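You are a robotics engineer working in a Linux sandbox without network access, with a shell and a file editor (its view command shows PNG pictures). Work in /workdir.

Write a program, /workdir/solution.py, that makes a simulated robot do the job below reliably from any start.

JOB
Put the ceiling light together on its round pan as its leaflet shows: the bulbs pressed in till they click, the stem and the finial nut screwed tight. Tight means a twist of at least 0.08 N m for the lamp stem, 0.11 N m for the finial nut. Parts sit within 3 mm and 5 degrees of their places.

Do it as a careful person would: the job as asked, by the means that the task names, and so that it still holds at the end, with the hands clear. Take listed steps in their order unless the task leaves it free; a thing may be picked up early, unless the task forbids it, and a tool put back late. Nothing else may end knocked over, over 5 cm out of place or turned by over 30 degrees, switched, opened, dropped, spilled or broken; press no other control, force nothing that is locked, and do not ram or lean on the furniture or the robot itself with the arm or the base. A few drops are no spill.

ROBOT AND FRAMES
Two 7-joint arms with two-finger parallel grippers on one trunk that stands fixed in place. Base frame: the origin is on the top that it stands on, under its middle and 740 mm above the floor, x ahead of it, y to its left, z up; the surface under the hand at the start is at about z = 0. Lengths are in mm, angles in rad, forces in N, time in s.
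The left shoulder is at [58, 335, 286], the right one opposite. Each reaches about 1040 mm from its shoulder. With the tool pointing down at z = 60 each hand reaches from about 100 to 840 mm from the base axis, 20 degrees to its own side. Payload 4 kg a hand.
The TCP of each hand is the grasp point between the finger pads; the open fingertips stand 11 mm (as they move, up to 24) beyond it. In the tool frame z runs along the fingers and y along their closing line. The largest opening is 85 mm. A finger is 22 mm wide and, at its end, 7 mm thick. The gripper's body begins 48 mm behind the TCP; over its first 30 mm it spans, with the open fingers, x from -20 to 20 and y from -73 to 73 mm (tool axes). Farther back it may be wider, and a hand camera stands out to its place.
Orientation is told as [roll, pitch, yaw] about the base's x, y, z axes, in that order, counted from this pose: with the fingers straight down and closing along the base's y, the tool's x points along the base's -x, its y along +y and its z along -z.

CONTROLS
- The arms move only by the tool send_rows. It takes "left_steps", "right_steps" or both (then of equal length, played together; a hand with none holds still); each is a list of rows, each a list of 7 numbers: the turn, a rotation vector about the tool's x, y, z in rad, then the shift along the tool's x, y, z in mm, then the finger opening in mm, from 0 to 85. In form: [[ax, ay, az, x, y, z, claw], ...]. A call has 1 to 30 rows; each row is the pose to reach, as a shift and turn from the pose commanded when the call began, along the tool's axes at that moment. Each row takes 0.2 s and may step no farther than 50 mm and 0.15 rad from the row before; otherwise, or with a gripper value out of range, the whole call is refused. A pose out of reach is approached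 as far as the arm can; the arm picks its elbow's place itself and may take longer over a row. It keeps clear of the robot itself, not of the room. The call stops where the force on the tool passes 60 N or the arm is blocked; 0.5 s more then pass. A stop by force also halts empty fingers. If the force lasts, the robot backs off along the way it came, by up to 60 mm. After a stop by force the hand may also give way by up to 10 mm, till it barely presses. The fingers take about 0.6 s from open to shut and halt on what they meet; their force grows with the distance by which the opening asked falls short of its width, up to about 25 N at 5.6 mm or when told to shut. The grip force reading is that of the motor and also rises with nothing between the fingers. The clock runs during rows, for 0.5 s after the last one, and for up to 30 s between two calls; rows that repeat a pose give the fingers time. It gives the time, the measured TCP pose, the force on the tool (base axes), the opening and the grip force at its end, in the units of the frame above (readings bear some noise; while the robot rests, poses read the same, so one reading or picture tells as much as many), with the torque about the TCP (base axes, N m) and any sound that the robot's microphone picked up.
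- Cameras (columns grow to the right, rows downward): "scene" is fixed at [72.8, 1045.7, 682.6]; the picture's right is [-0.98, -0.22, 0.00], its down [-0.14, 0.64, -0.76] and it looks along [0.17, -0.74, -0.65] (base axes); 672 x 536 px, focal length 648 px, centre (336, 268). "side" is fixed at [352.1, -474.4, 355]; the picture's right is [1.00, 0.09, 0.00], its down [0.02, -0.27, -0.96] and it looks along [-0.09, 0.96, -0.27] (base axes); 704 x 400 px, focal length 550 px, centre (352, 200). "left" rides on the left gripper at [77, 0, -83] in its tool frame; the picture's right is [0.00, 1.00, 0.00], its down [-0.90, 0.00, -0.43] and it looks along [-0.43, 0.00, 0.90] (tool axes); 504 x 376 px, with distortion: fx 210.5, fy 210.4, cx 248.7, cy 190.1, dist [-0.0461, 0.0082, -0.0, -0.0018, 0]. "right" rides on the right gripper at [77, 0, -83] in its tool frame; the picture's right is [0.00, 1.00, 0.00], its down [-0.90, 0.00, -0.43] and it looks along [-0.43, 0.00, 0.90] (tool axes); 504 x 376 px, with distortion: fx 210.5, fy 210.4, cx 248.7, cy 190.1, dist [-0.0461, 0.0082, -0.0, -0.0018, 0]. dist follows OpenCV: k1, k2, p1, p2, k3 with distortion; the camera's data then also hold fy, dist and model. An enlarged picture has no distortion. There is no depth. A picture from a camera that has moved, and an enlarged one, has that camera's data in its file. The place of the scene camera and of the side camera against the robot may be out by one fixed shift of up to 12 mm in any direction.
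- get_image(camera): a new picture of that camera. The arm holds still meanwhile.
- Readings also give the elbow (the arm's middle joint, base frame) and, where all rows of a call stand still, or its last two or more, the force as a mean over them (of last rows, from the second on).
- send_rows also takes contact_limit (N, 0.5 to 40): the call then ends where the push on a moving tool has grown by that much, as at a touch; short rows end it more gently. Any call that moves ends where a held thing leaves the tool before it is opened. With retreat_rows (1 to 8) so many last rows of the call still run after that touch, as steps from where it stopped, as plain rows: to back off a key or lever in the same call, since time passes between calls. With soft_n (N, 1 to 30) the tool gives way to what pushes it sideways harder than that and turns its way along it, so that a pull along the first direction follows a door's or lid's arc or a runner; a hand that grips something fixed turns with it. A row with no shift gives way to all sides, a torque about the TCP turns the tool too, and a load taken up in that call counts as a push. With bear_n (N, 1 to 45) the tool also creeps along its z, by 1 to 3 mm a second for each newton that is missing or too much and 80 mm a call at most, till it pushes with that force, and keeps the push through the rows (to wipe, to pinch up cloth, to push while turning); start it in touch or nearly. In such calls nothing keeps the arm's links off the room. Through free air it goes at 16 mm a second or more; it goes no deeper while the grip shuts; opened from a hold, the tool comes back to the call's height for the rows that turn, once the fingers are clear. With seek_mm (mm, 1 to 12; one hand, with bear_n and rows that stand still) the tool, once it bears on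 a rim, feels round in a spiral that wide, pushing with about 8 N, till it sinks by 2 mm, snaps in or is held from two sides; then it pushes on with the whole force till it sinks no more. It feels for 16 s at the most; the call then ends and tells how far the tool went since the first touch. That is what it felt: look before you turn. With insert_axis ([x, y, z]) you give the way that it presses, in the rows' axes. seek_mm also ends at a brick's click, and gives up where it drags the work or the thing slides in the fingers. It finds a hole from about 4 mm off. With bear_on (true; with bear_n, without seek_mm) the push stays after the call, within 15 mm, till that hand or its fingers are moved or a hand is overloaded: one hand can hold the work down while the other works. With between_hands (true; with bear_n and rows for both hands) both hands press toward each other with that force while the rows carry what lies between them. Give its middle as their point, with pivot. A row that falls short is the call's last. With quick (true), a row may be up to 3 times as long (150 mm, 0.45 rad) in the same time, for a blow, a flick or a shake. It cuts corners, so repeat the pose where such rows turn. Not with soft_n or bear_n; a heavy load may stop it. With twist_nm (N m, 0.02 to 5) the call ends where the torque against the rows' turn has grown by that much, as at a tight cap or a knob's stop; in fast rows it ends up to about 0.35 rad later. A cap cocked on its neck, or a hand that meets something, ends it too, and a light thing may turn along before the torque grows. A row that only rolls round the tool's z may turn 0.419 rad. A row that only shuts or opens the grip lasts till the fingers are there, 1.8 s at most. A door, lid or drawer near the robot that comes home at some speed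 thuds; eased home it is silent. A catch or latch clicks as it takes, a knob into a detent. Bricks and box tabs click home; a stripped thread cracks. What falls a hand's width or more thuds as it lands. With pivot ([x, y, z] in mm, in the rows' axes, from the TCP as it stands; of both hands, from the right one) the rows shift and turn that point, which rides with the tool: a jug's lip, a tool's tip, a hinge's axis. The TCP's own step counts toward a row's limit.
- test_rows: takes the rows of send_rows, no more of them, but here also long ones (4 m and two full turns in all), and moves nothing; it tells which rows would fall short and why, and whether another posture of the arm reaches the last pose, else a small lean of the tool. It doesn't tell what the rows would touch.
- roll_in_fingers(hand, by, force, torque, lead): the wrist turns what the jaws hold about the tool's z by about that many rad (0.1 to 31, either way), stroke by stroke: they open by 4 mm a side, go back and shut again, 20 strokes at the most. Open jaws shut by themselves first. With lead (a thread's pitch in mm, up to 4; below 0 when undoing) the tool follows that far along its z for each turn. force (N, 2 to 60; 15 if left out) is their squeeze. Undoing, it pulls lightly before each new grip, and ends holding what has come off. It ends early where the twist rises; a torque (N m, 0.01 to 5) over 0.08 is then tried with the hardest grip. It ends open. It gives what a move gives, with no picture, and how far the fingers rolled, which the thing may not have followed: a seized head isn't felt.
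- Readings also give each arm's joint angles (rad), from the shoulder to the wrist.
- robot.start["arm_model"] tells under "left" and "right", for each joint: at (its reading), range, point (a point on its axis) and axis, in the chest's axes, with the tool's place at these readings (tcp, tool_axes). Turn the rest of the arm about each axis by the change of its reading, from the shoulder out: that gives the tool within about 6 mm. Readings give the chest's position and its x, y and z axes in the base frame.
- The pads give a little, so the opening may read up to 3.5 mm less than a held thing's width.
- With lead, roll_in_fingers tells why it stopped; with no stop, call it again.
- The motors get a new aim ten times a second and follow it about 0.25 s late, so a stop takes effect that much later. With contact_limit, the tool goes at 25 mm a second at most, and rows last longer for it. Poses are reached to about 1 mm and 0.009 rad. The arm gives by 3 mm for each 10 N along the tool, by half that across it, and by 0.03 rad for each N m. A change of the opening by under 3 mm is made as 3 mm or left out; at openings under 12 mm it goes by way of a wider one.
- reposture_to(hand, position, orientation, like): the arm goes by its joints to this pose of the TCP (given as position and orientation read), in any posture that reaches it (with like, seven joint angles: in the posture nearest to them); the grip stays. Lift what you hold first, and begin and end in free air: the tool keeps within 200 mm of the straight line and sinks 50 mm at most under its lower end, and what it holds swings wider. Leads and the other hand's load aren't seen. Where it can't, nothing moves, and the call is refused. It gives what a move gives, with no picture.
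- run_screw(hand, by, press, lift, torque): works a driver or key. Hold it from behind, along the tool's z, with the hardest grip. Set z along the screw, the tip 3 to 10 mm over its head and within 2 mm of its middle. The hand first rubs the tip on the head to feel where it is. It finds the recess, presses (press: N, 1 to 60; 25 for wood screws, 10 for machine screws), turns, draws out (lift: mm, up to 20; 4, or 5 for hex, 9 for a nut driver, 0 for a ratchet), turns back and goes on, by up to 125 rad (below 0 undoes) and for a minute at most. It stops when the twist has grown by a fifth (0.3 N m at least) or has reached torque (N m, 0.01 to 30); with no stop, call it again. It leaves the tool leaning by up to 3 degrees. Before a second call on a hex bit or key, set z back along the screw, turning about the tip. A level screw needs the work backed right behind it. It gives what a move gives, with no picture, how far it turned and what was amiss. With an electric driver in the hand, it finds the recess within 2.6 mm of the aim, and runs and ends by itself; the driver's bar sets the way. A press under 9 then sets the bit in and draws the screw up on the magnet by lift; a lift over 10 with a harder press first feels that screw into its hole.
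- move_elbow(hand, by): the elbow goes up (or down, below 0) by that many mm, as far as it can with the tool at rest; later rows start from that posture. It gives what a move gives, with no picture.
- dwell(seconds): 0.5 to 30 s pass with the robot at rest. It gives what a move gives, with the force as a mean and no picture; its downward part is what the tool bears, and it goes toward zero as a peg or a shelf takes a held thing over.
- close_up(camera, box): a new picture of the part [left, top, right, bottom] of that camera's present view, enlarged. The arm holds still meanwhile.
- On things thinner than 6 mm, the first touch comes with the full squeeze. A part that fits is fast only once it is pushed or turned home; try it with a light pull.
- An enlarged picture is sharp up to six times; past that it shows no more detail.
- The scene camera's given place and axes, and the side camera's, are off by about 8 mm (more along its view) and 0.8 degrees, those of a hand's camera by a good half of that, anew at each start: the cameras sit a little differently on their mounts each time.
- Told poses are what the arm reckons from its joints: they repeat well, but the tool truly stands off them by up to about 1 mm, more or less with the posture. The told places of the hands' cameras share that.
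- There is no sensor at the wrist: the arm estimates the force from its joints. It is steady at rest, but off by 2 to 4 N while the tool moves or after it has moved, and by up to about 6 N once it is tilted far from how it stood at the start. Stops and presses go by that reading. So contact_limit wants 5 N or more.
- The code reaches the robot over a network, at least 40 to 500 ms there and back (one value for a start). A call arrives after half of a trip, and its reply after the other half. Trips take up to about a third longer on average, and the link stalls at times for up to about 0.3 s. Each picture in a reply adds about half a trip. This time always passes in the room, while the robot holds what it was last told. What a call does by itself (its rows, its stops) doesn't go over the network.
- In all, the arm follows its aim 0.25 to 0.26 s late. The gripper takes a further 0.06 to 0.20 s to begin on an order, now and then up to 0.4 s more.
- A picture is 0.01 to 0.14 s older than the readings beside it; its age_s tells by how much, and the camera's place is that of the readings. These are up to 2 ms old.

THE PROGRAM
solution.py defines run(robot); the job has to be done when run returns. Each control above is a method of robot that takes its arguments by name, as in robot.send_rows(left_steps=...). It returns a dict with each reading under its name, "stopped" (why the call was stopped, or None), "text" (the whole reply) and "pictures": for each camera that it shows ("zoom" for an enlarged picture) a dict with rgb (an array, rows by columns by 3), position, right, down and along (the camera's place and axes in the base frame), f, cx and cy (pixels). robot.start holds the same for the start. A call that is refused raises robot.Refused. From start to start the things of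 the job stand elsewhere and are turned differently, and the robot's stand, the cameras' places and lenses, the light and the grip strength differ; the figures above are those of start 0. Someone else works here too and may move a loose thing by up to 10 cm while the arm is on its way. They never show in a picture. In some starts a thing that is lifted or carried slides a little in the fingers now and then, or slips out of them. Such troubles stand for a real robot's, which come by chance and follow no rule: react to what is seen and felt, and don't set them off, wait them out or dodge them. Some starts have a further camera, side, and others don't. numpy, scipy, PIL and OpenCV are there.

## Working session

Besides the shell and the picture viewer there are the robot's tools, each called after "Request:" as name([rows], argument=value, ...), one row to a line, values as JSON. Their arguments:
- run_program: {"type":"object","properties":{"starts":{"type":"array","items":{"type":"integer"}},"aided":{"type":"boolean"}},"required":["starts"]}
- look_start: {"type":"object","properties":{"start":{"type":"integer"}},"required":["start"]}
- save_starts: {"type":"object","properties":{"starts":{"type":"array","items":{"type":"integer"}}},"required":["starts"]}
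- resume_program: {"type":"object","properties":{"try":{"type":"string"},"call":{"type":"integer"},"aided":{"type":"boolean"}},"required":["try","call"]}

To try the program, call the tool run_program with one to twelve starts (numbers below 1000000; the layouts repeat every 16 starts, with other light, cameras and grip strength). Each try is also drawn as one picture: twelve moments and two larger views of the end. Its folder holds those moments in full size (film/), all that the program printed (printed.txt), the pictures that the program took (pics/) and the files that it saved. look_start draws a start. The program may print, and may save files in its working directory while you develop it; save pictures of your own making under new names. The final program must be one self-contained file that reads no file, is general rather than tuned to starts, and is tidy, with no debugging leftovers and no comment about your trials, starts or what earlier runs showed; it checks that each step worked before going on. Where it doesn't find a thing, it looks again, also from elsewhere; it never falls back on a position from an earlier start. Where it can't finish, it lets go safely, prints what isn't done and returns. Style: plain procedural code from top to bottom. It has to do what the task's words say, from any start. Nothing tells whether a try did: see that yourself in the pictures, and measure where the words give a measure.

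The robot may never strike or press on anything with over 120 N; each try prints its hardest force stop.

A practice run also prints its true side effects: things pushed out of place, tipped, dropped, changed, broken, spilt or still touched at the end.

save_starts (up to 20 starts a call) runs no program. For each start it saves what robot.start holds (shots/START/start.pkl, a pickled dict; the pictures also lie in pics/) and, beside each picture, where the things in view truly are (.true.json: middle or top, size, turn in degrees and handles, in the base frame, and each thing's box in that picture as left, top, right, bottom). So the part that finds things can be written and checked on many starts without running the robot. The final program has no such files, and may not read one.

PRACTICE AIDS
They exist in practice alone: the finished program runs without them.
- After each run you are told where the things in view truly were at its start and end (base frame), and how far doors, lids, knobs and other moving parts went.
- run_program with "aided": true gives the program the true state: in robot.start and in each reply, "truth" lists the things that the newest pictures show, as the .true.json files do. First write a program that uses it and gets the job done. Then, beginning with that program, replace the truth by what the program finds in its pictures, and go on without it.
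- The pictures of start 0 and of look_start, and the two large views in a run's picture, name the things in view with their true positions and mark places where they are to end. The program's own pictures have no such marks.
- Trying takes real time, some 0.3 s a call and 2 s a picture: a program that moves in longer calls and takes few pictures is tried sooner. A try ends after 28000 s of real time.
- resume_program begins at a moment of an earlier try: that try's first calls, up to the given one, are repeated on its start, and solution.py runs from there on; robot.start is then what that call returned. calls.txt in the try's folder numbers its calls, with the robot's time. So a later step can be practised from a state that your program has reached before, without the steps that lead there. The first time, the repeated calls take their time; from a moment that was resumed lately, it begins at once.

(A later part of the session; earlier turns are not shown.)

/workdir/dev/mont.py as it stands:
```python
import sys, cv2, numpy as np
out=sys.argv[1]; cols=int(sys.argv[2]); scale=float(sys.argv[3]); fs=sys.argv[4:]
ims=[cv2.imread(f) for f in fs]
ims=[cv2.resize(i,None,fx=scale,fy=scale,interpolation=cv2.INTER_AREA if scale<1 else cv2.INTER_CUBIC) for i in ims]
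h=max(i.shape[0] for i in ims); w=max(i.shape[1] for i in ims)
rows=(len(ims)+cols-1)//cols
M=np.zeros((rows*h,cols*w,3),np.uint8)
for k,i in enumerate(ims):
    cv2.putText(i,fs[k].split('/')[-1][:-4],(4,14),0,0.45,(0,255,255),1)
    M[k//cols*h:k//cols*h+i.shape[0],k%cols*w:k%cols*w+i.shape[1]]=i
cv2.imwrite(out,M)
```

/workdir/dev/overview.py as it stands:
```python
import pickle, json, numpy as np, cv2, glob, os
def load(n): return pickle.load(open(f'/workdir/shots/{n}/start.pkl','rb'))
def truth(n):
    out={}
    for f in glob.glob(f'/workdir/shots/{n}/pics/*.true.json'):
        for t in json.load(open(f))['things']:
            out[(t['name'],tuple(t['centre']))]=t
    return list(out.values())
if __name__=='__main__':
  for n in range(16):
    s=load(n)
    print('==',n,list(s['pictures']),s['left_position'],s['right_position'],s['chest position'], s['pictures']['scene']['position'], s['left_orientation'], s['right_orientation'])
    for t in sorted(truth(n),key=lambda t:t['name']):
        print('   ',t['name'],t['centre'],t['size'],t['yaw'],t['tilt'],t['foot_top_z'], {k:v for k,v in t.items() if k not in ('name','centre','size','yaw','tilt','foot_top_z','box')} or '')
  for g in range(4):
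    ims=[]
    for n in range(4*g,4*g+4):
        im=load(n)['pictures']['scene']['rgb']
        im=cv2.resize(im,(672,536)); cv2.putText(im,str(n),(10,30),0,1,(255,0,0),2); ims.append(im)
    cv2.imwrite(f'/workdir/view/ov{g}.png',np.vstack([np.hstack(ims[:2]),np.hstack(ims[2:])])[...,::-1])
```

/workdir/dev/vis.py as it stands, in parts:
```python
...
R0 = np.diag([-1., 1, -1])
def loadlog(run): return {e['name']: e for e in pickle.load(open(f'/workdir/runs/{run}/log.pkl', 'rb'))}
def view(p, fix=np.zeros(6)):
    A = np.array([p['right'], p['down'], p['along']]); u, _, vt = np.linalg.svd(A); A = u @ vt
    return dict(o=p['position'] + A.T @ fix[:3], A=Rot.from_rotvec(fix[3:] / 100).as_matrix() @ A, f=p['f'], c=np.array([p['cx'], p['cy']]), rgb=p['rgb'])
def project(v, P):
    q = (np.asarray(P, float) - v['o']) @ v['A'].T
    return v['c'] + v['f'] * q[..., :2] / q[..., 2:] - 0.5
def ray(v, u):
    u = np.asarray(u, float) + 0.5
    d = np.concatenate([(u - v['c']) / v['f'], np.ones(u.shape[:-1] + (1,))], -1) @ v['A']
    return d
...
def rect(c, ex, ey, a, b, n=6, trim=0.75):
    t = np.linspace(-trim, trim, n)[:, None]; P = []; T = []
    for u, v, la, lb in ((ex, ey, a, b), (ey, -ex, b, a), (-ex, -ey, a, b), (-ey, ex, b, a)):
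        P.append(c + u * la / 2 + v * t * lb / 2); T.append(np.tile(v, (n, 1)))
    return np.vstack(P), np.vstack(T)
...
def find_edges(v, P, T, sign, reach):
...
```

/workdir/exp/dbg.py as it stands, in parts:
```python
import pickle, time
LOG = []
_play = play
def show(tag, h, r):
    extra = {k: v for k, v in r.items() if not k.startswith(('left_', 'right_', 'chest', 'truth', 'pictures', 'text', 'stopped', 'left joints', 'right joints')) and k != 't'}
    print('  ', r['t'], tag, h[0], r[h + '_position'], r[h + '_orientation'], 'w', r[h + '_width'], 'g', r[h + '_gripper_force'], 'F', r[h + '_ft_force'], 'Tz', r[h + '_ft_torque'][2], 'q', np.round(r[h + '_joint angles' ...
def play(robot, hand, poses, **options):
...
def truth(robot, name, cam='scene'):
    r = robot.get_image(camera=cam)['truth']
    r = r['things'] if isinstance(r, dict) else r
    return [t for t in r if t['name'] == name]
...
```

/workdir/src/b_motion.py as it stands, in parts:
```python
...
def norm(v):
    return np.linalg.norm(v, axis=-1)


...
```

Request:
run_program(starts=[1,3,7,12], aided=true)

```text
start 1: the program ran to its end; ended at 89 s after 46 calls; force stops 0; side effects: none; picture: runs/006_start1/film.png
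truly, at the start (base frame, mm): lamp pan middle [290.0, 113.0, 15.0], turned -88.0 degrees; reflector middle [216.0, -137.0, 20.0], turned 134.0 degrees; dome shade middle [321.0, 357.0, 59.0], turned 14.0 degrees; trim ring middle [442.0, 202.0, 4.0], turned -64.0 degrees; light bulb middle [391.0, 167.0, 11.0], turned 13.0 degrees; light bulb middle [542.0, -161.0, 11.0], turned -30.0 degrees; light bulb middle [473.0, 12.0, 11.0], turned 105.0 degrees; lamp stem middle [464.0, 70.0, 68.0], turned -86.0 degrees; finial nut middle [469.0, 396.0, 13.0], turned 142.0 degrees; bulb block middle [420.0, -90.0, 9.0], turned -90.0 degrees; stem block middle [464.0, 70.0, 13.0], turned -86.0 degrees; leaflet middle [619.0, 110.0, 133.0], turned -90.0 degrees; sign post middle [355.0, -320.0, 47.0], turned -90.0 degrees
truly, at the end (base frame, mm): lamp pan middle [290.0, 113.0, 15.0], turned -88.0 degrees; reflector middle [216.0, -137.0, 20.0], turned 134.0 degrees; dome shade middle [321.0, 357.0, 59.0], turned 14.0 degrees; trim ring middle [442.0, 202.0, 4.0], turned -64.0 degrees; light bulb middle [391.0, 167.0, 11.0], turned 13.0 degrees; light bulb middle [542.0, -161.0, 11.0], turned -30.0 degrees; light bulb middle [473.0, 12.0, 11.0], turned 105.0 degrees; lamp stem middle [464.0, 70.0, 68.0], turned -86.0 degrees; finial nut middle [469.0, 396.0, 13.0], turned 142.0 degrees; two tile middle [359.0, -616.0, 38.0], turned -90.0 degrees; zero tile middle [359.0, -668.0, 38.0], turned -90.0 degrees; dollar tile middle [359.0, -564.0, 38.0], turned -90.0 degrees; three tile middle [359.0, -720.0, 38.0], turned -90.0 degrees; five tile middle [359.0, -512.0, 38.0], turned -90.0 degrees; sign plinth middle [250.0, -590.0, 19.0], turned -90.0 degrees; tile rack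 middle [360.0, -590.0, 8.0], turned -90.0 degrees
0.1, 1.4, 0.2]  
   15.2 play r [299.5, -619.7, 330.2] [0.0, 0.0, 2.342] w 85.3 g 0.1 F [-2.3, 1.8, 0.8] Tz 0.14 q [0.9, 1.6, -0.2, 1.4, 0.3]  
   18.4 play l [300.0, 249.8, 329.7] [0.0, -0.004, 3.138] w 85.3 g 0.1 F [1.4, -1.1, -1.5] Tz -0.12 q [-0.2, 1.9, -0.0, 1.4, -0.3]  
   27.7 play l [289.6, 112.8, 110.1] [0.002, 0.0, 0.181] w 85.3 g 0.0 F [0.1, -1.0, 0.7] Tz 0.08 q [-0.6, 2.2, 0.4, 0.6, 1.8]  
   31.0 play l [290.0, 113.0, 200.4] [0.002, 0.0, 1.287] w 85.3 g 0.1 F [0.7, -0.3, -0.8] Tz 0.04 q [-0.4, 2.1, 0.1, 0.9, 1.0]  
   34.3 play l [289.4, 113.4, 109.0] [0.0, -0.001, 2.382] w 85.3 g 0.1 F [1.5, -1.4, -0.9] Tz 0.26 q [-0.2, 2.2, 0.1, 0.6, -0.1]  
   36.6 play l [290.0, 113.8, 149.8] [-0.005, -0.401, 2.387] w 85.3 g 0.1 F [1.1, -1.6, -1.3] Tz -0.04 q [-0.2, 1.8, 0.1, 1.2, -0.1]  
   40.5 play l [289.8, 113.0, 109.7] [0.0, 0.0, -2.798] w 85.3 g 0.1 F [0.2, -0.2, 0.2] Tz -0.02 q [0.1, 2.2, -0.1, 0.6, -1.0]  
   43.9 play l [289.9, 113.1, 200.2] [0.0, 0.0, -1.702] w 85.3 g 0.1 F [1.2, -0.5, -0.1] Tz 0.11 q [0.4, 2.1, -0.1, 0.9, -2.1]  
   47.0 play l [289.6, 113.1, 129.9] [0.002, 0.302, -2.397] w 85.3 g 0.1 F [0.6, -0.8, 0.7] Tz 0.36 q [0.3, 2.2, 0.3, 0.7, -2.0]  
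   51.8 play l [300.0, 620.3, 329.3] [0.0, -0.002, -2.342] w 85.3 g 0.1 F [1.2, -0.8, -0.7] Tz 0.17 q [1.5, 1.6, 0.6, 1.6, -0.5]  
   55.1 play r [299.4, -249.6, 330.0] [0.0, 0.0, 3.14] w 85.3 g 0.0 F [-1.4, -0.1, 1.0] Tz -0.04 q [0.2, 1.9, 0.0, 1.4, -0.4]  
   60.4 play r [290.0, 113.3, 110.0] [0.003, 0.003, 2.037] w 85.3 g 0.0 F [-2.2, 1.3, 1.6] Tz 0.14 q [0.1, 1.6, -0.1, 0.9, -2.1]  
   63.6 play r [290.0, 113.3, 200.1] [-0.002, -0.005, 3.135] w 85.3 g 0.0 F [-2.0, 0.6, 3.1] Tz 0.06 q [-0.2, 1.5, 0.1, 1.1, -1.2]  
   66.9 play r [289.4, 113.4, 110.0] [-0.002, -0.003, -2.049] w 85.3 g 0.0 F [-0.2, -1.3, 1.7] Tz 0.21 q [-0.4, 1.6, 0.3, 0.9, -0.3]  
   69.2 play r [289.5, 113.3, 150.1] [0.001, -0.396, -2.045] w 85.3 g 0.0 F [-2.4, -0.3, 2.4] Tz 0.03 q [-0.4, 1.0, 0.3, 1.6, -0.2]  
   73.1 play r [289.6, 112.6, 110.2] [0.002, -0.005, -0.953] w 85.3 g 0.0 F [-0.9, 1.1, 1.8] Tz 0.12 q [-0.7, 1.6, 0.6, 1.0, 0.6]  
   76.4 play r [290.3, 113.1, 200.2] [-0.002, 0.0, 0.15] w 85.3 g 0.0 F [-1.1, 0.4, 0.3] Tz 0.08 q [-1.0, 1.5, 0.7, 1.3, 1.7]  
   79.5 play r [290.0, 112.8, 129.9] [0.002, 0.299, -0.549] w 85.3 g 0.0 F [-0.8, 0.7, 2.4] Tz 0.14 q [-1.0, 1.6, 0.5, 1.0, 1.2]  
   88.8 play r [299.8, -619.6, 329.7] [0.0, 0.0, 2.342] w 85.3 g 0.1 F [-1.4, 0.1, 1.6] Tz -0.02 q [-0.3, 1.6, 0.1, 1.4, 0.0]

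start 3: the program ran to its end; ended at 97 s after 47 calls; force stops 0; side effects: none; picture: runs/006_start3/film.png
truly, at the start (base frame, mm): lamp pan middle [305.0, 10.0, 15.0], turned -90.0 degrees; reflector middle [247.0, -223.0, 20.0], turned -16.0 degrees; dome shade middle [384.0, 291.0, 59.0], turned -177.0 degrees; trim ring middle [477.0, 119.0, 4.0], turned -113.0 degrees; light bulb middle [465.0, -106.0, 11.0], turned 38.0 degrees; light bulb middle [382.0, -358.0, 11.0], turned -110.0 degrees; light bulb middle [368.0, -152.0, 11.0], turned 169.0 degrees; lamp stem middle [473.0, 1.0, 68.0], turned -97.0 degrees; finial nut middle [395.0, 148.0, 13.0], turned 59.0 degrees; leaflet middle [616.0, -1.0, 133.0], turned -90.0 degrees; stem block middle [473.0, 1.0, 13.0], turned -97.0 degrees; bulb block middle [420.0, -190.0, 9.0], turned -90.0 degrees; sign post middle [355.0, -420.0, 47.0], turned -90.0 degrees; ball cap middle [270.0, -425.0, 18.0], turned -90.0 degrees
truly, at the end (base frame, mm): lamp pan middle [305.0, 10.0, 15.0], turned -90.0 degrees; reflector middle [247.0, -223.0, 20.0], turned -16.0 degrees; dome shade middle [384.0, 291.0, 59.0], turned -177.0 degrees; trim ring middle [477.0, 119.0, 4.0], turned -113.0 degrees; light bulb middle [465.0, -106.0, 11.0], turned 38.0 degrees; light bulb middle [382.0, -358.0, 11.0], turned -110.0 degrees; light bulb middle [368.0, -152.0, 11.0], turned 169.0 degrees; lamp stem middle [473.0, 1.0, 68.0], turned -97.0 degrees; finial nut middle [395.0, 148.0, 13.0], turned 59.0 degrees; five tile middle [359.0, -612.0, 38.0], turned -90.0 degrees; dollar tile middle [359.0, -664.0, 38.0], turned -90.0 degrees; nine tile middle [359.0, -560.0, 38.0], turned -90.0 degrees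; two tile middle [359.0, -716.0, 38.0], turned -90.0 degrees; zero tile middle [359.0, -508.0, 38.0], turned -90.0 degrees; sign plinth middle [250.0, -690.0, 19.0], turned -90.0 degrees; zero tile middle [359.0, -768.0, 38.0], turned -90.0 degrees
]  
   21.0 play r [300.2, -620.4, 330.3] [-0.002, -0.003, 2.339] w 85.2 g 0.0 F [0.2, -2.0, -1.5] Tz 0.11 q [0.4, 1.6, -0.1, 1.4, 0.2]  
   24.2 play l [299.8, 250.2, 329.9] [-0.002, 0.0, -3.14] w 85.2 g 0.1 F [-0.5, 0.4, 0.9] Tz 0.05 q [-0.5, 1.9, -0.1, 1.4, -0.2]  
   34.6 play l [304.8, 9.8, 109.7] [-0.002, -0.002, 0.023] w 85.2 g 0.2 F [-0.4, 0.8, -0.5] Tz 0.01 q [-0.9, 1.9, 0.7, 0.9, 1.5]  
   38.0 play l [305.4, 10.0, 200.2] [0.0, 0.005, 1.121] w 85.2 g 0.2 F [-0.2, -0.6, 0.1] Tz -0.11 q [-0.8, 1.8, 0.4, 1.0, 0.8]  
   41.4 play l [305.6, 10.2, 110.0] [0.002, -0.005, 2.222] w 85.2 g 0.1 F [0.0, -0.5, -0.1] Tz 0.01 q [-0.4, 1.9, 0.3, 0.7, -0.3]  
   43.7 play l [305.3, 10.0, 150.6] [0.001, -0.402, 2.225] w 85.2 g 0.1 F [0.9, 1.1, -0.3] Tz 0.07 q [-0.4, 1.5, 0.2, 1.4, -0.2]  
   47.7 play l [305.9, 10.1, 110.2] [-0.002, 0.002, -2.957] w 85.2 g 0.1 F [0.7, 0.4, -0.1] Tz -0.02 q [-0.1, 1.9, 0.1, 0.7, -1.2]  
   51.0 play l [305.2, 9.9, 200.3] [-0.002, 0.0, -1.857] w 85.2 g 0.0 F [-0.8, -0.3, -0.2] Tz 0.05 q [0.2, 1.8, -0.1, 1.0, -2.1]  
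   54.2 play l [305.2, 9.8, 129.6] [0.004, 0.3, -2.557] w 85.2 g 0.1 F [0.0, -0.6, -0.1] Tz 0.12 q [0.1, 1.9, 0.3, 0.8, -2.0]  
   59.6 play l [300.3, 620.6, 329.8] [0.005, -0.002, -2.339] w 85.2 g 0.1 F [-0.3, 0.1, -0.3] Tz 0.0 q [1.8, 1.6, 0.4, 1.4, -0.3]  
   62.9 play r [299.8, -249.7, 330.2] [0.004, -0.004, -3.138] w 85.2 g 0.1 F [0.1, -0.9, -0.2] Tz 0.03 q [-0.2, 1.9, -0.0, 1.4, -0.3]  
   68.3 play r [305.6, 10.0, 109.7] [0.003, -0.003, 1.89] w 85.2 g 0.1 F [-0.1, -2.0, 0.2] Tz 0.09 q [-0.3, 1.9, 0.2, 0.8, -2.4]  
   71.7 play r [305.4, 10.2, 200.3] [-0.002, -0.005, 2.988] w 85.2 g 0.2 F [1.2, -1.1, -0.4] Tz -0.06 q [-0.6, 1.7, 0.3, 1.0, -1.4]  
   75.1 play r [305.2, 9.9, 110.1] [-0.002, -0.007, -2.194] w 85.2 g 0.1 F [-0.6, -1.7, 1.9] Tz 0.04 q [-0.8, 1.9, 0.6, 0.9, -0.6]  
   77.5 play r [304.7, 9.8, 150.0] [-0.002, -0.398, -2.194] w 85.2 g 0.1 F [1.3, -1.6, 0.9] Tz -0.22 q [-0.8, 1.4, 0.5, 1.5, -0.4]  
   81.6 play r [305.6, 10.0, 109.8] [0.0, -0.002, -1.1] w 85.2 g 0.0 F [0.4, -3.4, 1.2] Tz 0.01 q [-1.1, 1.9, 0.9, 1.0, 0.3]  
   84.9 play r [305.6, 10.1, 200.5] [0.004, 0.0, 0.003] w 85.2 g 0.0 F [0.9, -1.7, 0.5] Tz -0.09 q [-1.5, 1.7, 0.9, 1.4, 1.3]  
   88.1 play r [305.3, 9.9, 130.2] [0.002, 0.302, -0.696] w 85.2 g 0.1 F [-0.2, 0.0, -2.1] Tz -0.02 q [-1.4, 1.8, 0.8, 1.0, 0.9]  
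   97.2 play r [300.2, -620.4, 330.1] [0.002, -0.002, 2.34] w 85.2 g 0.1 F [1.5, -0.6, 1.3] Tz 0.0 q [-1.3, 1.6, 0.4, 1.4, -0.3]

start 7: the program ran to its end; ended at 99 s after 45 calls; force stops 0; side effects: none; picture: runs/006_start7/film.png
truly, at the start (base frame, mm): lamp pan middle [286.0, 137.0, 15.0], turned -92.0 degrees; reflector middle [267.0, -175.0, 20.0], turned -96.0 degrees; dome shade middle [263.0, 366.0, 59.0], turned -11.0 degrees; trim ring middle [446.0, 150.0, 4.0], turned 66.0 degrees; light bulb middle [521.0, -158.0, 11.0], turned 57.0 degrees; light bulb middle [357.0, -47.0, 11.0], turned -174.0 degrees; light bulb middle [101.0, 80.0, 11.0], turned 90.0 degrees; lamp stem middle [469.0, 37.0, 68.0], turned -81.0 degrees; finial nut middle [429.0, 311.0, 13.0], turned -30.0 degrees; stem block middle [469.0, 37.0, 13.0], turned -81.0 degrees; bulb block middle [420.0, -90.0, 9.0], turned -90.0 degrees; leaflet middle [611.0, 132.0, 133.0], turned -89.0 degrees; sign post middle [355.0, -320.0, 47.0], turned -90.0 degrees
truly, at the end (base frame, mm): lamp pan middle [286.0, 137.0, 15.0], turned -92.0 degrees; reflector middle [267.0, -175.0, 20.0], turned -96.0 degrees; dome shade middle [263.0, 366.0, 59.0], turned -11.0 degrees; trim ring middle [446.0, 150.0, 4.0], turned 66.0 degrees; light bulb middle [521.0, -158.0, 11.0], turned 57.0 degrees; light bulb middle [357.0, -47.0, 11.0], turned -174.0 degrees; light bulb middle [101.0, 80.0, 11.0], turned 90.0 degrees; lamp stem middle [469.0, 37.0, 68.0], turned -81.0 degrees; finial nut middle [429.0, 311.0, 13.0], turned -30.0 degrees; two tile middle [359.0, -616.0, 38.0], turned -90.0 degrees; zero tile middle [359.0, -668.0, 38.0], turned -90.0 degrees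; dollar tile middle [359.0, -564.0, 38.0], turned -90.0 degrees; three tile middle [359.0, -720.0, 38.0], turned -90.0 degrees; five tile middle [359.0, -512.0, 38.0], turned -90.0 degrees; sign plinth middle [250.0, -590.0, 19.0], turned -90.0 degrees; tile rack middle [360.0, -590.0, 8.0], turned -90.0 degrees
.7 play r [299.8, -620.5, 329.6] [-0.002, -0.002, 2.339] w 85.1 g 0.1 F [0.4, -0.8, 0.5] Tz 0.03 q [0.9, 1.6, -0.2, 1.4, 0.3]  
   19.2 play l [299.5, 249.6, 329.6] [0.002, 0.002, -3.142] w 85.1 g 0.1 F [0.7, 1.1, -0.3] Tz -0.12 q [-0.4, 1.9, -0.1, 1.4, -0.2]  
   27.8 play l [285.3, 136.9, 109.5] [0.002, 0.005, 0.234] w 85.1 g 0.0 F [-1.8, -0.4, -0.1] Tz 0.19 q [-0.7, 2.2, 0.5, 0.6, 1.7]  
   31.6 play l [285.9, 136.8, 199.7] [-0.002, 0.0, 1.333] w 85.1 g 0.0 F [-1.7, 0.5, -1.5] Tz 0.1 q [-0.6, 2.1, 0.1, 0.9, 1.0]  
   35.4 play l [286.0, 137.2, 110.0] [0.002, -0.004, 2.433] w 85.1 g 0.0 F [-1.4, -0.8, 0.8] Tz 0.2 q [-0.3, 2.3, 0.2, 0.6, -0.2]  
   38.1 play l [285.9, 136.5, 150.0] [-0.003, -0.4, 2.435] w 85.1 g 0.0 F [-1.9, 0.6, 0.2] Tz 0.12 q [-0.3, 1.9, 0.1, 1.2, -0.2]  
   42.5 play l [285.8, 137.3, 109.9] [0.0, 0.0, -2.747] w 85.1 g 0.1 F [0.0, 0.4, -0.8] Tz 0.21 q [-0.0, 2.3, 0.0, 0.6, -1.1]  
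   46.4 play l [285.8, 137.1, 199.5] [0.002, 0.002, -1.649] w 85.1 g 0.0 F [0.0, -0.7, -0.4] Tz 0.01 q [0.2, 2.1, -0.0, 0.9, -2.2]  
   50.1 play l [285.9, 137.1, 129.7] [0.002, 0.304, -2.348] w 85.1 g 0.1 F [-0.9, 0.5, -1.3] Tz 0.21 q [0.1, 2.2, 0.4, 0.7, -2.1]  
   55.7 play l [300.1, 619.7, 329.9] [-0.002, -0.004, -2.341] w 85.1 g 0.0 F [-1.6, 0.0, -0.8] Tz -0.01 q [1.7, 1.6, 0.4, 1.5, -0.3]  
   59.2 play r [299.9, -250.1, 329.6] [0.003, 0.0, 3.14] w 85.1 g 0.1 F [1.5, -1.0, 0.4] Tz 0.11 q [0.2, 1.9, 0.0, 1.4, -0.4]  
   65.8 play r [285.8, 137.1, 109.5] [0.002, 0.005, 2.067] w 85.1 g 0.1 F [0.7, -0.5, 1.2] Tz 0.01 q [0.1, 1.5, -0.1, 0.9, -2.1]  
   69.6 play r [286.0, 136.9, 200.6] [0.004, 0.002, -3.119] w 85.1 g 0.1 F [0.9, -0.8, 1.8] Tz 0.25 q [-0.2, 1.4, 0.1, 1.2, -1.2]  
   73.4 play r [286.0, 136.9, 109.8] [0.001, -0.002, -2.019] w 85.1 g 0.1 F [-0.9, 0.9, 1.9] Tz -0.02 q [-0.4, 1.5, 0.3, 1.0, -0.3]  
   76.2 play r [285.7, 136.0, 150.3] [-0.002, -0.401, -2.021] w 85.1 g 0.1 F [0.8, -0.2, -0.6] Tz -0.06 q [-0.4, 0.9, 0.3, 1.7, -0.2]  
   80.6 play r [285.8, 136.8, 110.9] [0.004, 0.0, -0.924] w 85.1 g 0.0 F [1.1, -1.1, 0.7] Tz 0.0 q [-0.7, 1.5, 0.6, 1.0, 0.7]  
   84.4 play r [286.1, 137.2, 200.2] [-0.002, -0.003, 0.174] w 85.1 g 0.0 F [0.8, -0.2, 0.7] Tz -0.04 q [-1.0, 1.4, 0.7, 1.3, 1.7]  
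   88.0 play r [286.7, 137.0, 130.3] [-0.002, 0.298, -0.52] w 85.1 g 0.0 F [-0.5, 0.1, 1.4] Tz 0.07 q [-0.9, 1.5, 0.5, 1.0, 1.2]  
   98.3 play r [300.3, -620.4, 329.9] [-0.004, 0.003, 2.342] w 85.1 g 0.0 F [1.6, 0.2, -0.1] Tz -0.08 q [-0.3, 1.6, 0.0, 1.4, 0.0]

start 12: the program ran to its end; ended at 91 s after 47 calls; force stops 0; side effects: none; picture: runs/006_start12/film.png
truly, at the start (base frame, mm): lamp pan middle [310.0, 33.0, 15.0], turned -86.0 degrees; reflector middle [211.0, -233.0, 20.0], turned 1.0 degrees; dome shade middle [305.0, 266.0, 59.0], turned -13.0 degrees; trim ring middle [469.0, 43.0, 4.0], turned -82.0 degrees; light bulb middle [364.0, -162.0, 11.0], turned 178.0 degrees; light bulb middle [443.0, -331.0, 11.0], turned 126.0 degrees; light bulb middle [477.0, -119.0, 11.0], turned -43.0 degrees; lamp stem middle [478.0, -30.0, 68.0], turned -101.0 degrees; finial nut middle [468.0, 147.0, 13.0], turned -31.0 degrees; bulb block middle [412.0, -171.0, 9.0], turned -92.0 degrees; stem block middle [478.0, -30.0, 13.0], turned -101.0 degrees; leaflet middle [619.0, 10.0, 133.0], turned -90.0 degrees; sign post middle [355.0, -420.0, 47.0], turned -90.0 degrees; ball cap middle [270.0, -425.0, 18.0], turned -90.0 degrees
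truly, at the end (base frame, mm): lamp pan middle [310.0, 33.0, 15.0], turned -86.0 degrees; reflector middle [211.0, -233.0, 20.0], turned 1.0 degrees; dome shade middle [305.0, 266.0, 59.0], turned -13.0 degrees; trim ring middle [469.0, 43.0, 4.0], turned -82.0 degrees; light bulb middle [364.0, -162.0, 11.0], turned 178.0 degrees; light bulb middle [443.0, -331.0, 11.0], turned 126.0 degrees; light bulb middle [477.0, -119.0, 11.0], turned -43.0 degrees; lamp stem middle [478.0, -30.0, 68.0], turned -101.0 degrees; finial nut middle [468.0, 147.0, 13.0], turned -31.0 degrees; five tile middle [360.0, -612.0, 38.0], turned -90.0 degrees; dollar tile middle [360.0, -664.0, 38.0], turned -90.0 degrees; nine tile middle [360.0, -560.0, 38.0], turned -90.0 degrees; two tile middle [360.0, -716.0, 38.0], turned -90.0 degrees; zero tile middle [359.0, -508.0, 38.0], turned -90.0 degrees; sign plinth middle [250.0, -690.0, 19.0], turned -90.0 degrees; zero tile middle [360.0, -768.0, 38.0], turned -90.0 degrees
1.6, 0.1, 1.4, 0.0]  
   21.2 play r [299.2, -620.0, 330.2] [-0.003, 0.0, 2.34] w 85.3 g 0.0 F [3.2, 0.5, -1.1] Tz 0.03 q [0.2, 1.6, -0.0, 1.4, 0.1]  
   24.3 play l [300.2, 249.8, 329.7] [-0.007, 0.002, 3.14] w 85.3 g 0.1 F [0.6, 0.3, -1.5] Tz 0.08 q [-0.8, 1.9, -0.1, 1.4, -0.1]  
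   33.7 play l [310.0, 32.5, 109.6] [0.0, -0.002, 0.066] w 85.3 g 0.1 F [-1.7, 1.6, -0.1] Tz 0.11 q [-1.2, 2.0, 0.9, 1.0, 1.3]  
   36.8 play l [309.7, 33.3, 199.8] [-0.007, 0.002, 1.17] w 85.3 g 0.0 F [-0.4, 0.5, -1.2] Tz 0.03 q [-1.0, 1.8, 0.5, 1.1, 0.6]  
   39.8 play l [310.2, 32.9, 109.6] [0.004, 0.0, 2.269] w 85.3 g 0.0 F [-1.0, 1.5, -1.3] Tz 0.18 q [-0.6, 2.0, 0.4, 0.7, -0.4]  
   41.9 play l [309.6, 32.7, 150.3] [0.0, -0.398, 2.273] w 85.3 g 0.0 F [-1.0, 1.0, -0.7] Tz 0.01 q [-0.6, 1.5, 0.3, 1.4, -0.3]  
   45.5 play l [310.4, 33.2, 109.9] [0.0, -0.003, -2.915] w 85.3 g 0.0 F [0.4, 1.1, 0.7] Tz 0.06 q [-0.3, 2.0, 0.2, 0.7, -1.3]  
   48.6 play l [310.3, 32.7, 199.6] [0.003, 0.0, -1.812] w 85.3 g 0.0 F [-2.4, -0.6, -1.2] Tz 0.02 q [-0.0, 1.9, 0.0, 1.0, -2.2]  
   51.5 play l [309.8, 32.7, 129.4] [-0.001, 0.3, -2.517] w 85.3 g 0.0 F [-1.8, -0.2, 1.3] Tz 0.05 q [-0.1, 2.0, 0.5, 0.8, -2.1]  
   56.4 play l [300.6, 620.3, 330.0] [-0.002, -0.003, -2.342] w 85.3 g 0.0 F [-0.8, -0.6, 0.4] Tz 0.04 q [1.0, 1.6, -0.2, 1.4, 0.3]  
   59.6 play r [300.1, -249.8, 329.8] [0.002, -0.002, 3.14] w 85.3 g 0.0 F [2.1, -0.3, -1.6] Tz 0.0 q [-0.4, 1.9, -0.0, 1.4, -0.2]  
   64.2 play r [310.4, 33.2, 109.9] [0.002, 0.0, 1.911] w 85.3 g 0.0 F [1.2, 0.3, 0.1] Tz 0.01 q [-0.4, 1.8, 0.3, 0.8, -2.5]  
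   67.2 play r [310.5, 33.2, 200.2] [-0.002, 0.004, 3.004] w 85.3 g 0.1 F [0.9, 1.4, -1.4] Tz -0.05 q [-0.8, 1.7, 0.4, 1.1, -1.5]  
   70.3 play r [310.2, 33.3, 110.1] [-0.002, -0.004, -2.178] w 85.3 g 0.0 F [1.7, 1.7, 0.9] Tz 0.08 q [-0.9, 1.8, 0.7, 1.0, -0.7]  
   72.3 play r [309.7, 32.9, 150.2] [0.0, -0.403, -2.175] w 85.3 g 0.0 F [2.9, -1.2, -0.9] Tz -0.2 q [-0.9, 1.3, 0.6, 1.6, -0.5]  
   76.0 play r [310.7, 33.0, 109.9] [0.0, -0.002, -1.073] w 85.3 g 0.1 F [0.8, 0.3, 0.8] Tz -0.01 q [-1.2, 1.8, 1.0, 1.2, 0.3]  
   79.2 play r [309.9, 33.3, 199.5] [0.003, -0.003, 0.024] w 85.3 g 0.1 F [2.7, 1.1, 0.2] Tz 0.06 q [-1.5, 1.7, 1.0, 1.5, 1.3]  
   82.1 play r [310.4, 33.3, 129.9] [-0.003, 0.3, -0.675] w 85.3 g 0.0 F [1.3, -0.2, 1.6] Tz 0.15 q [-1.4, 1.8, 0.9, 1.2, 0.8]  
   90.9 play r [299.3, -620.3, 329.6] [0.0, -0.002, 2.339] w 85.3 g 0.0 F [2.2, 0.8, -0.5] Tz -0.04 q [-1.4, 1.6, 0.5, 1.5, -0.4]
```

```bash
cd /workdir; ls runs
```

```text
002_start8
003_start8
004_start0
005_start0
006_start1
006_start12
006_start3
006_start7
```

```bash
cd /workdir; python3 - <<'E'
s=open('exp/dbg.py').read()
s=s.replace("LOG = []\n","LOG = []\nOUT = open('log.txt', 'a', buffering=1)\ndef log(*a): print(*a, file=OUT)\n").replace("    print('  ', r['t']","    log('  ', r['t']").replace("r['stopped'] or ''","'el', int(r[h + '_elbow'][2]), r['stopped'] or ''")
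open('exp/dbg.py','w').write(s)
E
cat > dev/cal2.py <<'E'
from vis import *
import sys
from overview import truth
np.set_printoptions(suppress=True, linewidth=200, precision=3)
def pan(x):
    cx, cy, yaw, r, z = x; a, b, c, d = 21.14, 17.11, 14.7, 5.53
    ex = np.array([np.cos(yaw), np.sin(yaw), 0]); ey = np.array([-ex[1], ex[0], 0])
    P = []; T = []; sg = []
    for k in range(3):
        an = -np.pi / 2 + k * 2 * np.pi / 3
        C = np.array([cx, cy, z]) + r * (np.cos(an) * ex + np.sin(an) * ey)
        for aa, bb, s in ((a, b, -1), (c, d, 1)):
            p, t = rect(C, ex, ey, aa, bb); P.append(p); T.append(t); sg += [s] * len(p)
    return np.vstack(P), np.vstack(T), np.array(sg)
def blobs(v):
    g = v['rgb'].mean(2); m = ndi.binary_fill_holes(g > 0.7 * np.percentile(g[60:-60, 100:-100], 99)); lab, n = ndi.label(m)
    return np.array([ndi.center_of_mass(lab == i)[::-1] for i in range(1, n + 1) if 600 < (lab == i).sum() < 6000])
FIX = {}
for st in (1, 3, 7, 12):
  L = loadlog(f'006_start{st}'); t = [t for t in truth(st) if t['name'] == 'lamp pan'][0]
  for h in ('left', 'right'):
    names = [f'{h}_c{i}' for i in range(7)]
    x = np.r_[t['centre'][:2], np.radians(t['yaw']), 43, 29, np.zeros(6)]
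    obs = {n: blobs(view(L[n]['pic'])) for n in names}
    def res0(f):
        out = []
        for n, B in obs.items():
            if len(B) == 0: continue
            u = project(view(L[n]['pic'], f), pan(x[:5])[0].reshape(3, -1, 3).mean(1))
            for q in u:
                d = B - q; out += list(d[np.linalg.norm(d, axis=1).argmin()])
        return np.r_[out, f[:3] / 3, f[3:] * 3]
    x[5:] = least_squares(res0, np.zeros(6), loss='cauchy', f_scale=3).x
    for reach in (8, 5, 3, 2):
        P, T, sg = pan(x[:5]); E = {n: find_edges(view(L[n]['pic'], x[5:]), P, T, sg, reach) for n in names}
        def res(x, split=False):
            P = pan(x[:5])[0]; out = [(((project(view(L[n]['pic'], x[5:]), P) - E[n][0]) * E[n][1]).sum(1))[E[n][2]] for n in names]
            return out if split else np.concatenate(out)
        s = least_squares(res, x, loss='cauchy', f_scale=0.7); x = s.x
    print(st, h, x[:2] - t['centre'][:2], round(np.degrees(x[2]) - t['yaw'], 2), x[3:5], x[5:], np.array([np.median(abs(r)) for r in res(x, True)]).round(2), len(s.fun))
    FIX[st, h] = x[5:]
pickle.dump(FIX, open('fixB.pkl', 'wb'))
E
cd dev; python3 cal2.py; cd ../runs/006_start3; python3 ../../dev/mont.py /workdir/view/a.png 3 1 left_fl.png left_palm.png left_fr.png
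```

```text
1 left [-0.424  0.616] -0.17 [43.193 28.864] [ 2.165 -1.818 -4.338  0.026  0.37  -0.039] [0.3  0.41 0.33 0.29 0.34 0.39 0.41] 1008
1 right [-0.422  0.586] -0.48 [43.139 29.111] [ 2.242 -3.173 -2.563  0.975  1.106 -0.025] [0.37 0.48 0.49 0.32 0.33 0.37 0.33] 1008
3 left [-0.238  0.111] 0.04 [43.259 29.183] [ 0.98   0.143 -0.22  -0.233  0.164  0.037] [0.49 0.68 0.44 0.33 0.38 0.49 0.36] 1008
3 right [-0.726 -0.73 ] 0.14 [43.111 29.374] [ 3.808  0.725  1.69   0.546 -0.588 -0.111] [0.21 0.38 0.32 0.17 0.24 0.31 0.28] 1008
7 left [-0.001  0.303] -0.1 [43.23  28.461] [ 3.912  0.328  1.921  0.135  1.089 -0.461] [0.38 0.39 0.33 0.35 0.37 0.46 0.35] 1008
7 right [-1.011  0.047] -0.04 [43.156 29.445] [ 2.348  0.823 -1.336 -0.456 -0.491  0.488] [0.24 0.36 0.38 0.26 0.26 0.38 0.31] 1008
12 left [ 0.291 -0.345] 0.55 [43.186 29.231] [  6.59    2.213 -10.5    -0.754  -0.593   0.397] [0.53 0.4  0.33 0.26 0.33 0.5  0.32] 1008
12 right [ 0.478 -0.054] 0.36 [43.14  29.134] [ 4.764 -0.374  6.418  0.392 -0.209  0.326] [0.19 0.37 0.42 0.27 0.37 0.3  0.22] 1006
```

View /workdir/view/a.png

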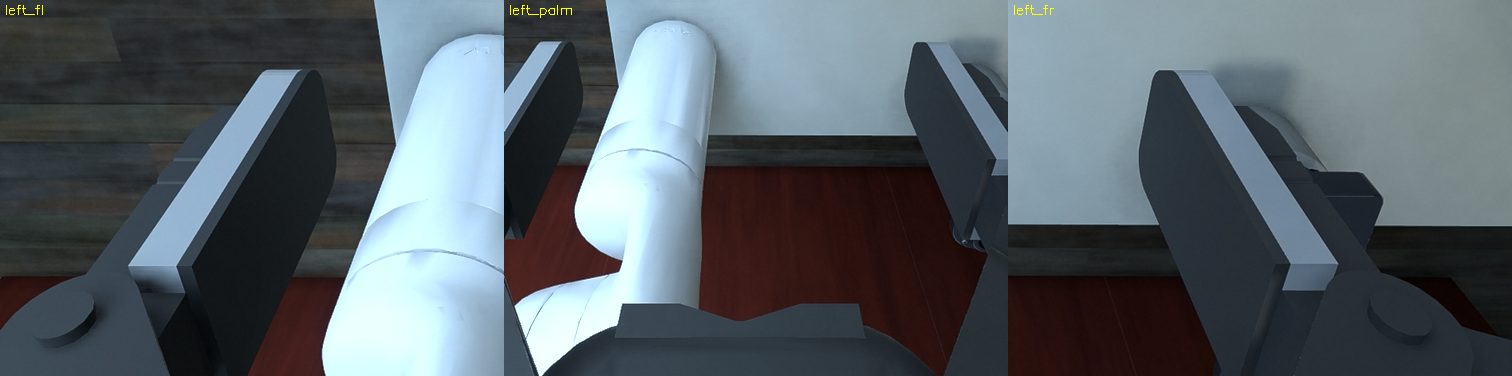

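```bash
cd /workdir/dev; cat > cal3.py <<'E'
from vis import *
np.set_printoptions(suppress=True, linewidth=200, precision=3)
FIX = pickle.load(open('fixB.pkl', 'rb'))
LL = {st: loadlog(f'006_start{st}') for st in (1, 3, 7, 12)}
CA = np.array([[0.0, 1.0, 0.0], [-0.9027, 0.0, -0.4303], [-0.4303, 0.0, 0.9027]])
for st in LL:
    for h in ('left', 'right'):
        o = []; A = []
        for n, e in LL[st].items():
            if n.startswith(h):
                v = view(e['pic']); T = e['tool']; o.append(T[:3, :3].T @ (v['o'] - T[:3, 3])); A.append(Rot.from_matrix(v['A'] @ T[:3, :3] @ CA.T).as_rotvec())
        print(st, h, np.mean(o, 0), np.std(o, 0), np.mean(A, 0) * 100, np.std(A, 0) * 100, LL[st][h + '_full']['pic']['f'], LL[st][h + '_full']['pic']['cx'], LL[st][h + '_full']['pic']['cy'])
def tview(e, fix):
    p = dict(e['pic']); p.update(position=np.array([77., 0, -83]), right=CA[0], down=CA[1], along=CA[2]); return view(p, fix)
def onx(v, u, x):
    d = ray(v, u); return v['o'] + d * (x - v['o'][0]) / d[..., :1]
v = tview(LL[3]['left_palm'], FIX[3, 'left'])
for x in (11, 17, 20, 25): print(x, onx(v, np.array([[118, 304], [176, 304], [237, 321], [297, 304], [352, 304], [113, 335]]), x).round(1).tolist())
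v = tview(LL[3]['left_fr'], FIX[3, 'left'])
print(onx(v, np.array([[170, 71], [200, 71], [284, 263], [329, 263], [267, 263]]), 11))
print(onx(v, np.array([[133, 165], [140, 195], [200, 340]]), -11))
E
python3 cal3.py
```

```text
1 left [ 77.04   -0.341 -83.006] [0.283 0.47  0.226] [-0.056 -0.157  0.187] [0.072 0.139 0.129] 196.0 246.9 190.3
1 right [ 76.899   0.091 -82.821] [0.445 0.406 0.201] [ 0.041 -0.141  0.093] [0.113 0.106 0.069] 196.0 246.9 190.3
3 left [ 76.738  -0.182 -83.039] [0.218 0.412 0.146] [ 0.037 -0.146  0.036] [0.139 0.13  0.125] 196.0 246.9 190.3
3 right [ 76.711   0.215 -82.902] [0.389 0.566 0.167] [0.047 0.026 0.029] [0.106 0.118 0.084] 196.0 246.9 190.3
7 left [ 77.14   -0.322 -83.035] [0.45  0.423 0.145] [-0.011  0.046  0.038] [0.079 0.071 0.11 ] 196.0 246.9 190.3
7 right [ 76.79   -0.083 -82.939] [0.57  0.306 0.205] [ 0.035 -0.028 -0.018] [0.046 0.068 0.056] 196.0 246.9 190.3
12 left [ 76.925   0.234 -82.964] [0.233 0.406 0.133] [-0.008 -0.139 -0.034] [0.109 0.14  0.098] 196.0 246.9 190.3
12 right [ 77.04    0.165 -82.97 ] [0.343 0.337 0.229] [ 0.011  0.023 -0.073] [0.124 0.129 0.083] 196.0 246.9 190.3
11 [[11.0, -15.2, -49.4], [11.0, -7.7, -49.4], [11.0, 0.2, -51.3], [11.0, 8.0, -49.4], [11.0, 15.1, -49.4], [11.0, -15.0, -52.8]]
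17 [[17.0, -13.8, -52.5], [17.0, -6.9, -52.5], [17.0, 0.3, -54.2], [17.0, 7.4, -52.5], [17.0, 13.9, -52.5], [17.0, -13.6, -55.6]]
20 [[20.0, -13.0, -54.1], [20.0, -6.5, -54.1], [20.0, 0.3, -55.7], [20.0, 7.0, -54.0], [20.0, 13.2, -54.0], [20.0, -12.8, -57.0]]
25 [[25.0, -11.8, -56.6], [25.0, -5.9, -56.6], [25.0, 0.4, -58.1], [25.0, 6.5, -56.6], [25.0, 12.1, -56.6], [25.0, -11.6, -59.3]]
[[ 11.     44.996   7.387]
 [ 11.     49.414   7.392]
 [ 11.     44.812 -26.638]
 [ 11.     49.588 -26.632]
 [ 11.     43.008 -26.64 ]]
[[-11.     44.215  11.693]
 [-11.     43.223   5.078]
 [-11.     42.856 -19.57 ]]
```

```bash
cd /workdir/dev; cat > t.py <<'E'
from vis import *
from overview import load
np.set_printoptions(suppress=True, linewidth=200, precision=4)
for n in range(16):
    s=load(n)
    for h in ('left','right'):
        p=s['pictures'][h]; R=Rot.from_euler('xyz',s[h+'_orientation']).as_matrix()@R0
        print(n,h[0],(R.T@(p['position']-s[h+'_position'])).round(1),R.T@p['along'],p['f'],p['cx'],p['cy'],p['rgb'].shape[:2],p.get('dist'),p.get('model'), s[h+'_width'], end=' | ') if h=='left' else print((R.T@(p['position']-s[h+'_position'])).round(1),p['f'])
E
python3 t.py
```

```text
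0 l [ 76.6  -0.  -82.9] [-0.4301  0.      0.9029] 210.5 248.7 190.1 (376, 504) [-0.0461  0.0082 -0.     -0.0018  0.    ] radial 85.1 | [ 76.9   0.5 -83. ] 210.5
1 l [ 76.6   0.4 -83.1] [-0.4304 -0.0002  0.9026] 210.5 248.7 190.1 (376, 504) [-0.0461  0.0082 -0.     -0.0018  0.    ] radial 85.3 | [ 77.2   0.7 -82.8] 210.5
2 l [ 76.4   0.1 -83. ] [-0.4319 -0.0015  0.9019] 210.5 248.7 190.1 (376, 504) [-0.0461  0.0082 -0.     -0.0018  0.    ] radial 85.0 | [ 77.2   0.8 -82.6] 210.5
3 l [ 76.7   0.5 -82.9] [-0.4295 -0.0004  0.9031] 210.5 248.7 190.1 (376, 504) [-0.0461  0.0082 -0.     -0.0018  0.    ] radial 85.2 | [ 77.5  -0.4 -83. ] 210.5
4 l [ 76.7  -0.4 -83. ] [-0.4313 -0.0004  0.9022] 210.5 248.7 190.1 (376, 504) [-0.0461  0.0082 -0.     -0.0018  0.    ] radial 85.2 | [ 76.7   0.5 -82.8] 210.5
5 l [ 76.7  -0.4 -82.6] [-0.4306  0.0003  0.9026] 210.5 248.7 190.1 (376, 504) [-0.0461  0.0082 -0.     -0.0018  0.    ] radial 85.0 | [ 76.5   0.5 -83.2] 210.5
6 l [ 76.9  -0.5 -82.9] [-0.4291  0.0002  0.9033] 210.5 248.7 190.1 (376, 504) [-0.0461  0.0082 -0.     -0.0018  0.    ] radial 85.1 | [ 76.2   0.1 -83. ] 210.5
7 l [ 76.6   0.3 -83. ] [-0.43   -0.0001  0.9028] 210.5 248.7 190.1 (376, 504) [-0.0461  0.0082 -0.     -0.0018  0.    ] radial 85.1 | [ 77.3   0.  -82.9] 210.5
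8 l [ 77.1  -0.5 -82.8] [-0.4298 -0.0018  0.9029] 210.5 248.7 190.1 (376, 504) [-0.0461  0.0082 -0.     -0.0018  0.    ] radial 85.1 | [ 76.6  -0.3 -83.1] 210.5
9 l [ 76.6   0.1 -83.2] [-0.431  -0.0006  0.9024] 210.5 248.7 190.1 (376, 504) [-0.0461  0.0082 -0.     -0.0018  0.    ] radial 85.2 | [ 76.6   0.2 -82.7] 210.5
10 l [ 76.7  -0.1 -83. ] [-0.4307 -0.0009  0.9025] 210.5 248.7 190.1 (376, 504) [-0.0461  0.0082 -0.     -0.0018  0.    ] radial 85.3 | [ 76.9   0.5 -82.8] 210.5
11 l [ 77.1   0.7 -83. ] [-0.4296  0.      0.903 ] 210.5 248.7 190.1 (376, 504) [-0.0461  0.0082 -0.     -0.0018  0.    ] radial 85.3 | [ 77.1  -0.2 -83. ] 210.5
12 l [ 76.9  -0.2 -82.9] [-0.4304 -0.0017  0.9027] 210.5 248.7 190.1 (376, 504) [-0.0461  0.0082 -0.     -0.0018  0.    ] radial 85.3 | [ 76.3   0.3 -83. ] 210.5
13 l [ 77.4  -0.1 -83.1] [-0.4315 -0.0021  0.9022] 210.5 248.7 190.1 (376, 504) [-0.0461  0.0082 -0.     -0.0018  0.    ] radial 85.1 | [ 76.5  -0.4 -82.9] 210.5
14 l [ 77.2  -0.2 -83.1] [-0.4302  0.0005  0.9027] 210.5 248.7 190.1 (376, 504) [-0.0461  0.0082 -0.     -0.0018  0.    ] radial 85.3 | [ 76.7  -0.6 -83. ] 210.5
15 l [ 77.    0.  -82.9] [-0.431   0.0003  0.9023] 210.5 248.7 190.1 (376, 504) [-0.0461  0.0082 -0.     -0.0018  0.    ] radial 85.1 | [ 77.3  -0.2 -83.1] 210.5
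```

```bash
cd /workdir/dev; cat > t.py <<'E'
from vis import *
from overview import truth
np.set_printoptions(suppress=True, linewidth=200, precision=2)
CA = np.array([[0.0, 1.0, 0.0], [-0.9027, 0.0, -0.4303], [-0.4303, 0.0, 0.9027]])
for st in (3,12):
    L=loadlog(f'006_start{st}'); c=[t for t in truth(st) if t['name']=='lamp pan'][0]['centre']
    for h in ('left','right'):
        for i,z in enumerate((110,200,110,150,110,200,130)):
            e=L[f'{h}_c{i}']; v=view(e['pic']); R=v['A'].T@CA; p=v['o']-R@[77,0,-83]
            aim=np.array([c[0],c[1],z]); print(st,h,i,'cam-derived',p-aim,'told',e['tool'][:3,3]-aim, R[:2,2]*100, e['tool'][:2,2]*100)
E
python3 t.py | head -14
```

```text
3 left 0 cam-derived [-0.19  0.47 -0.28] told [-0.2 -0.2 -0.3] [ 0.04 -0.47] [ 0.2 -0.2]
3 left 1 cam-derived [0.07 0.4  0.1 ] told [0.4 0.  0.2] [-0.36 -0.55] [-0.22 -0.45]
3 left 2 cam-derived [0.35 0.41 0.13] told [0.6 0.2 0. ] [-0.5   0.17] [-0.46  0.28]
3 left 3 cam-derived [-0.17  0.33  0.76] told [0.3 0.  0.6] [-24.07  30.76] [-23.89  30.99]
3 left 4 cam-derived [0.64 0.2  0.28] told [0.9 0.1 0.2] [0.01 0.06] [0.16 0.23]
3 left 5 cam-derived [ 0.17 -0.29  0.75] told [ 0.2 -0.1  0.3] [-0.15 -0.29] [-0.19  0.06]
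3 left 6 cam-derived [-0.05  0.06 -0.  ] told [ 0.2 -0.2 -0.4] [24.76 15.97] [24.87 15.97]
3 right 0 cam-derived [ 0.03 -0.65 -0.32] told [ 0.6  0.  -0.3] [-0.47  0.09] [-0.38  0.19]
3 right 1 cam-derived [-0.31 -0.3   0.09] told [0.4 0.2 0.3] [-0.62  0.15] [-0.46  0.27]
3 right 2 cam-derived [-0.44 -0.49  0.04] told [ 0.2 -0.1  0.1] [-0.58 -0.61] [-0.57 -0.45]
3 right 3 cam-derived [-0.57 -0.61  0.03] told [-0.3 -0.2  0. ] [-22.91 -31.59] [-22.78 -31.35]
3 right 4 cam-derived [-0.11 -0.46  0.12] told [ 0.6  0.  -0.2] [ 0.   -0.33] [ 0.09 -0.18]
3 right 5 cam-derived [ 0.12 -0.04  0.22] told [0.6 0.1 0.5] [-0.1   0.19] [-0.   0.4]
3 right 6 cam-derived [-0.02 -0.56  0.04] told [ 0.3 -0.1  0.2] [-22.79  19.15] [-22.7   19.22]
```

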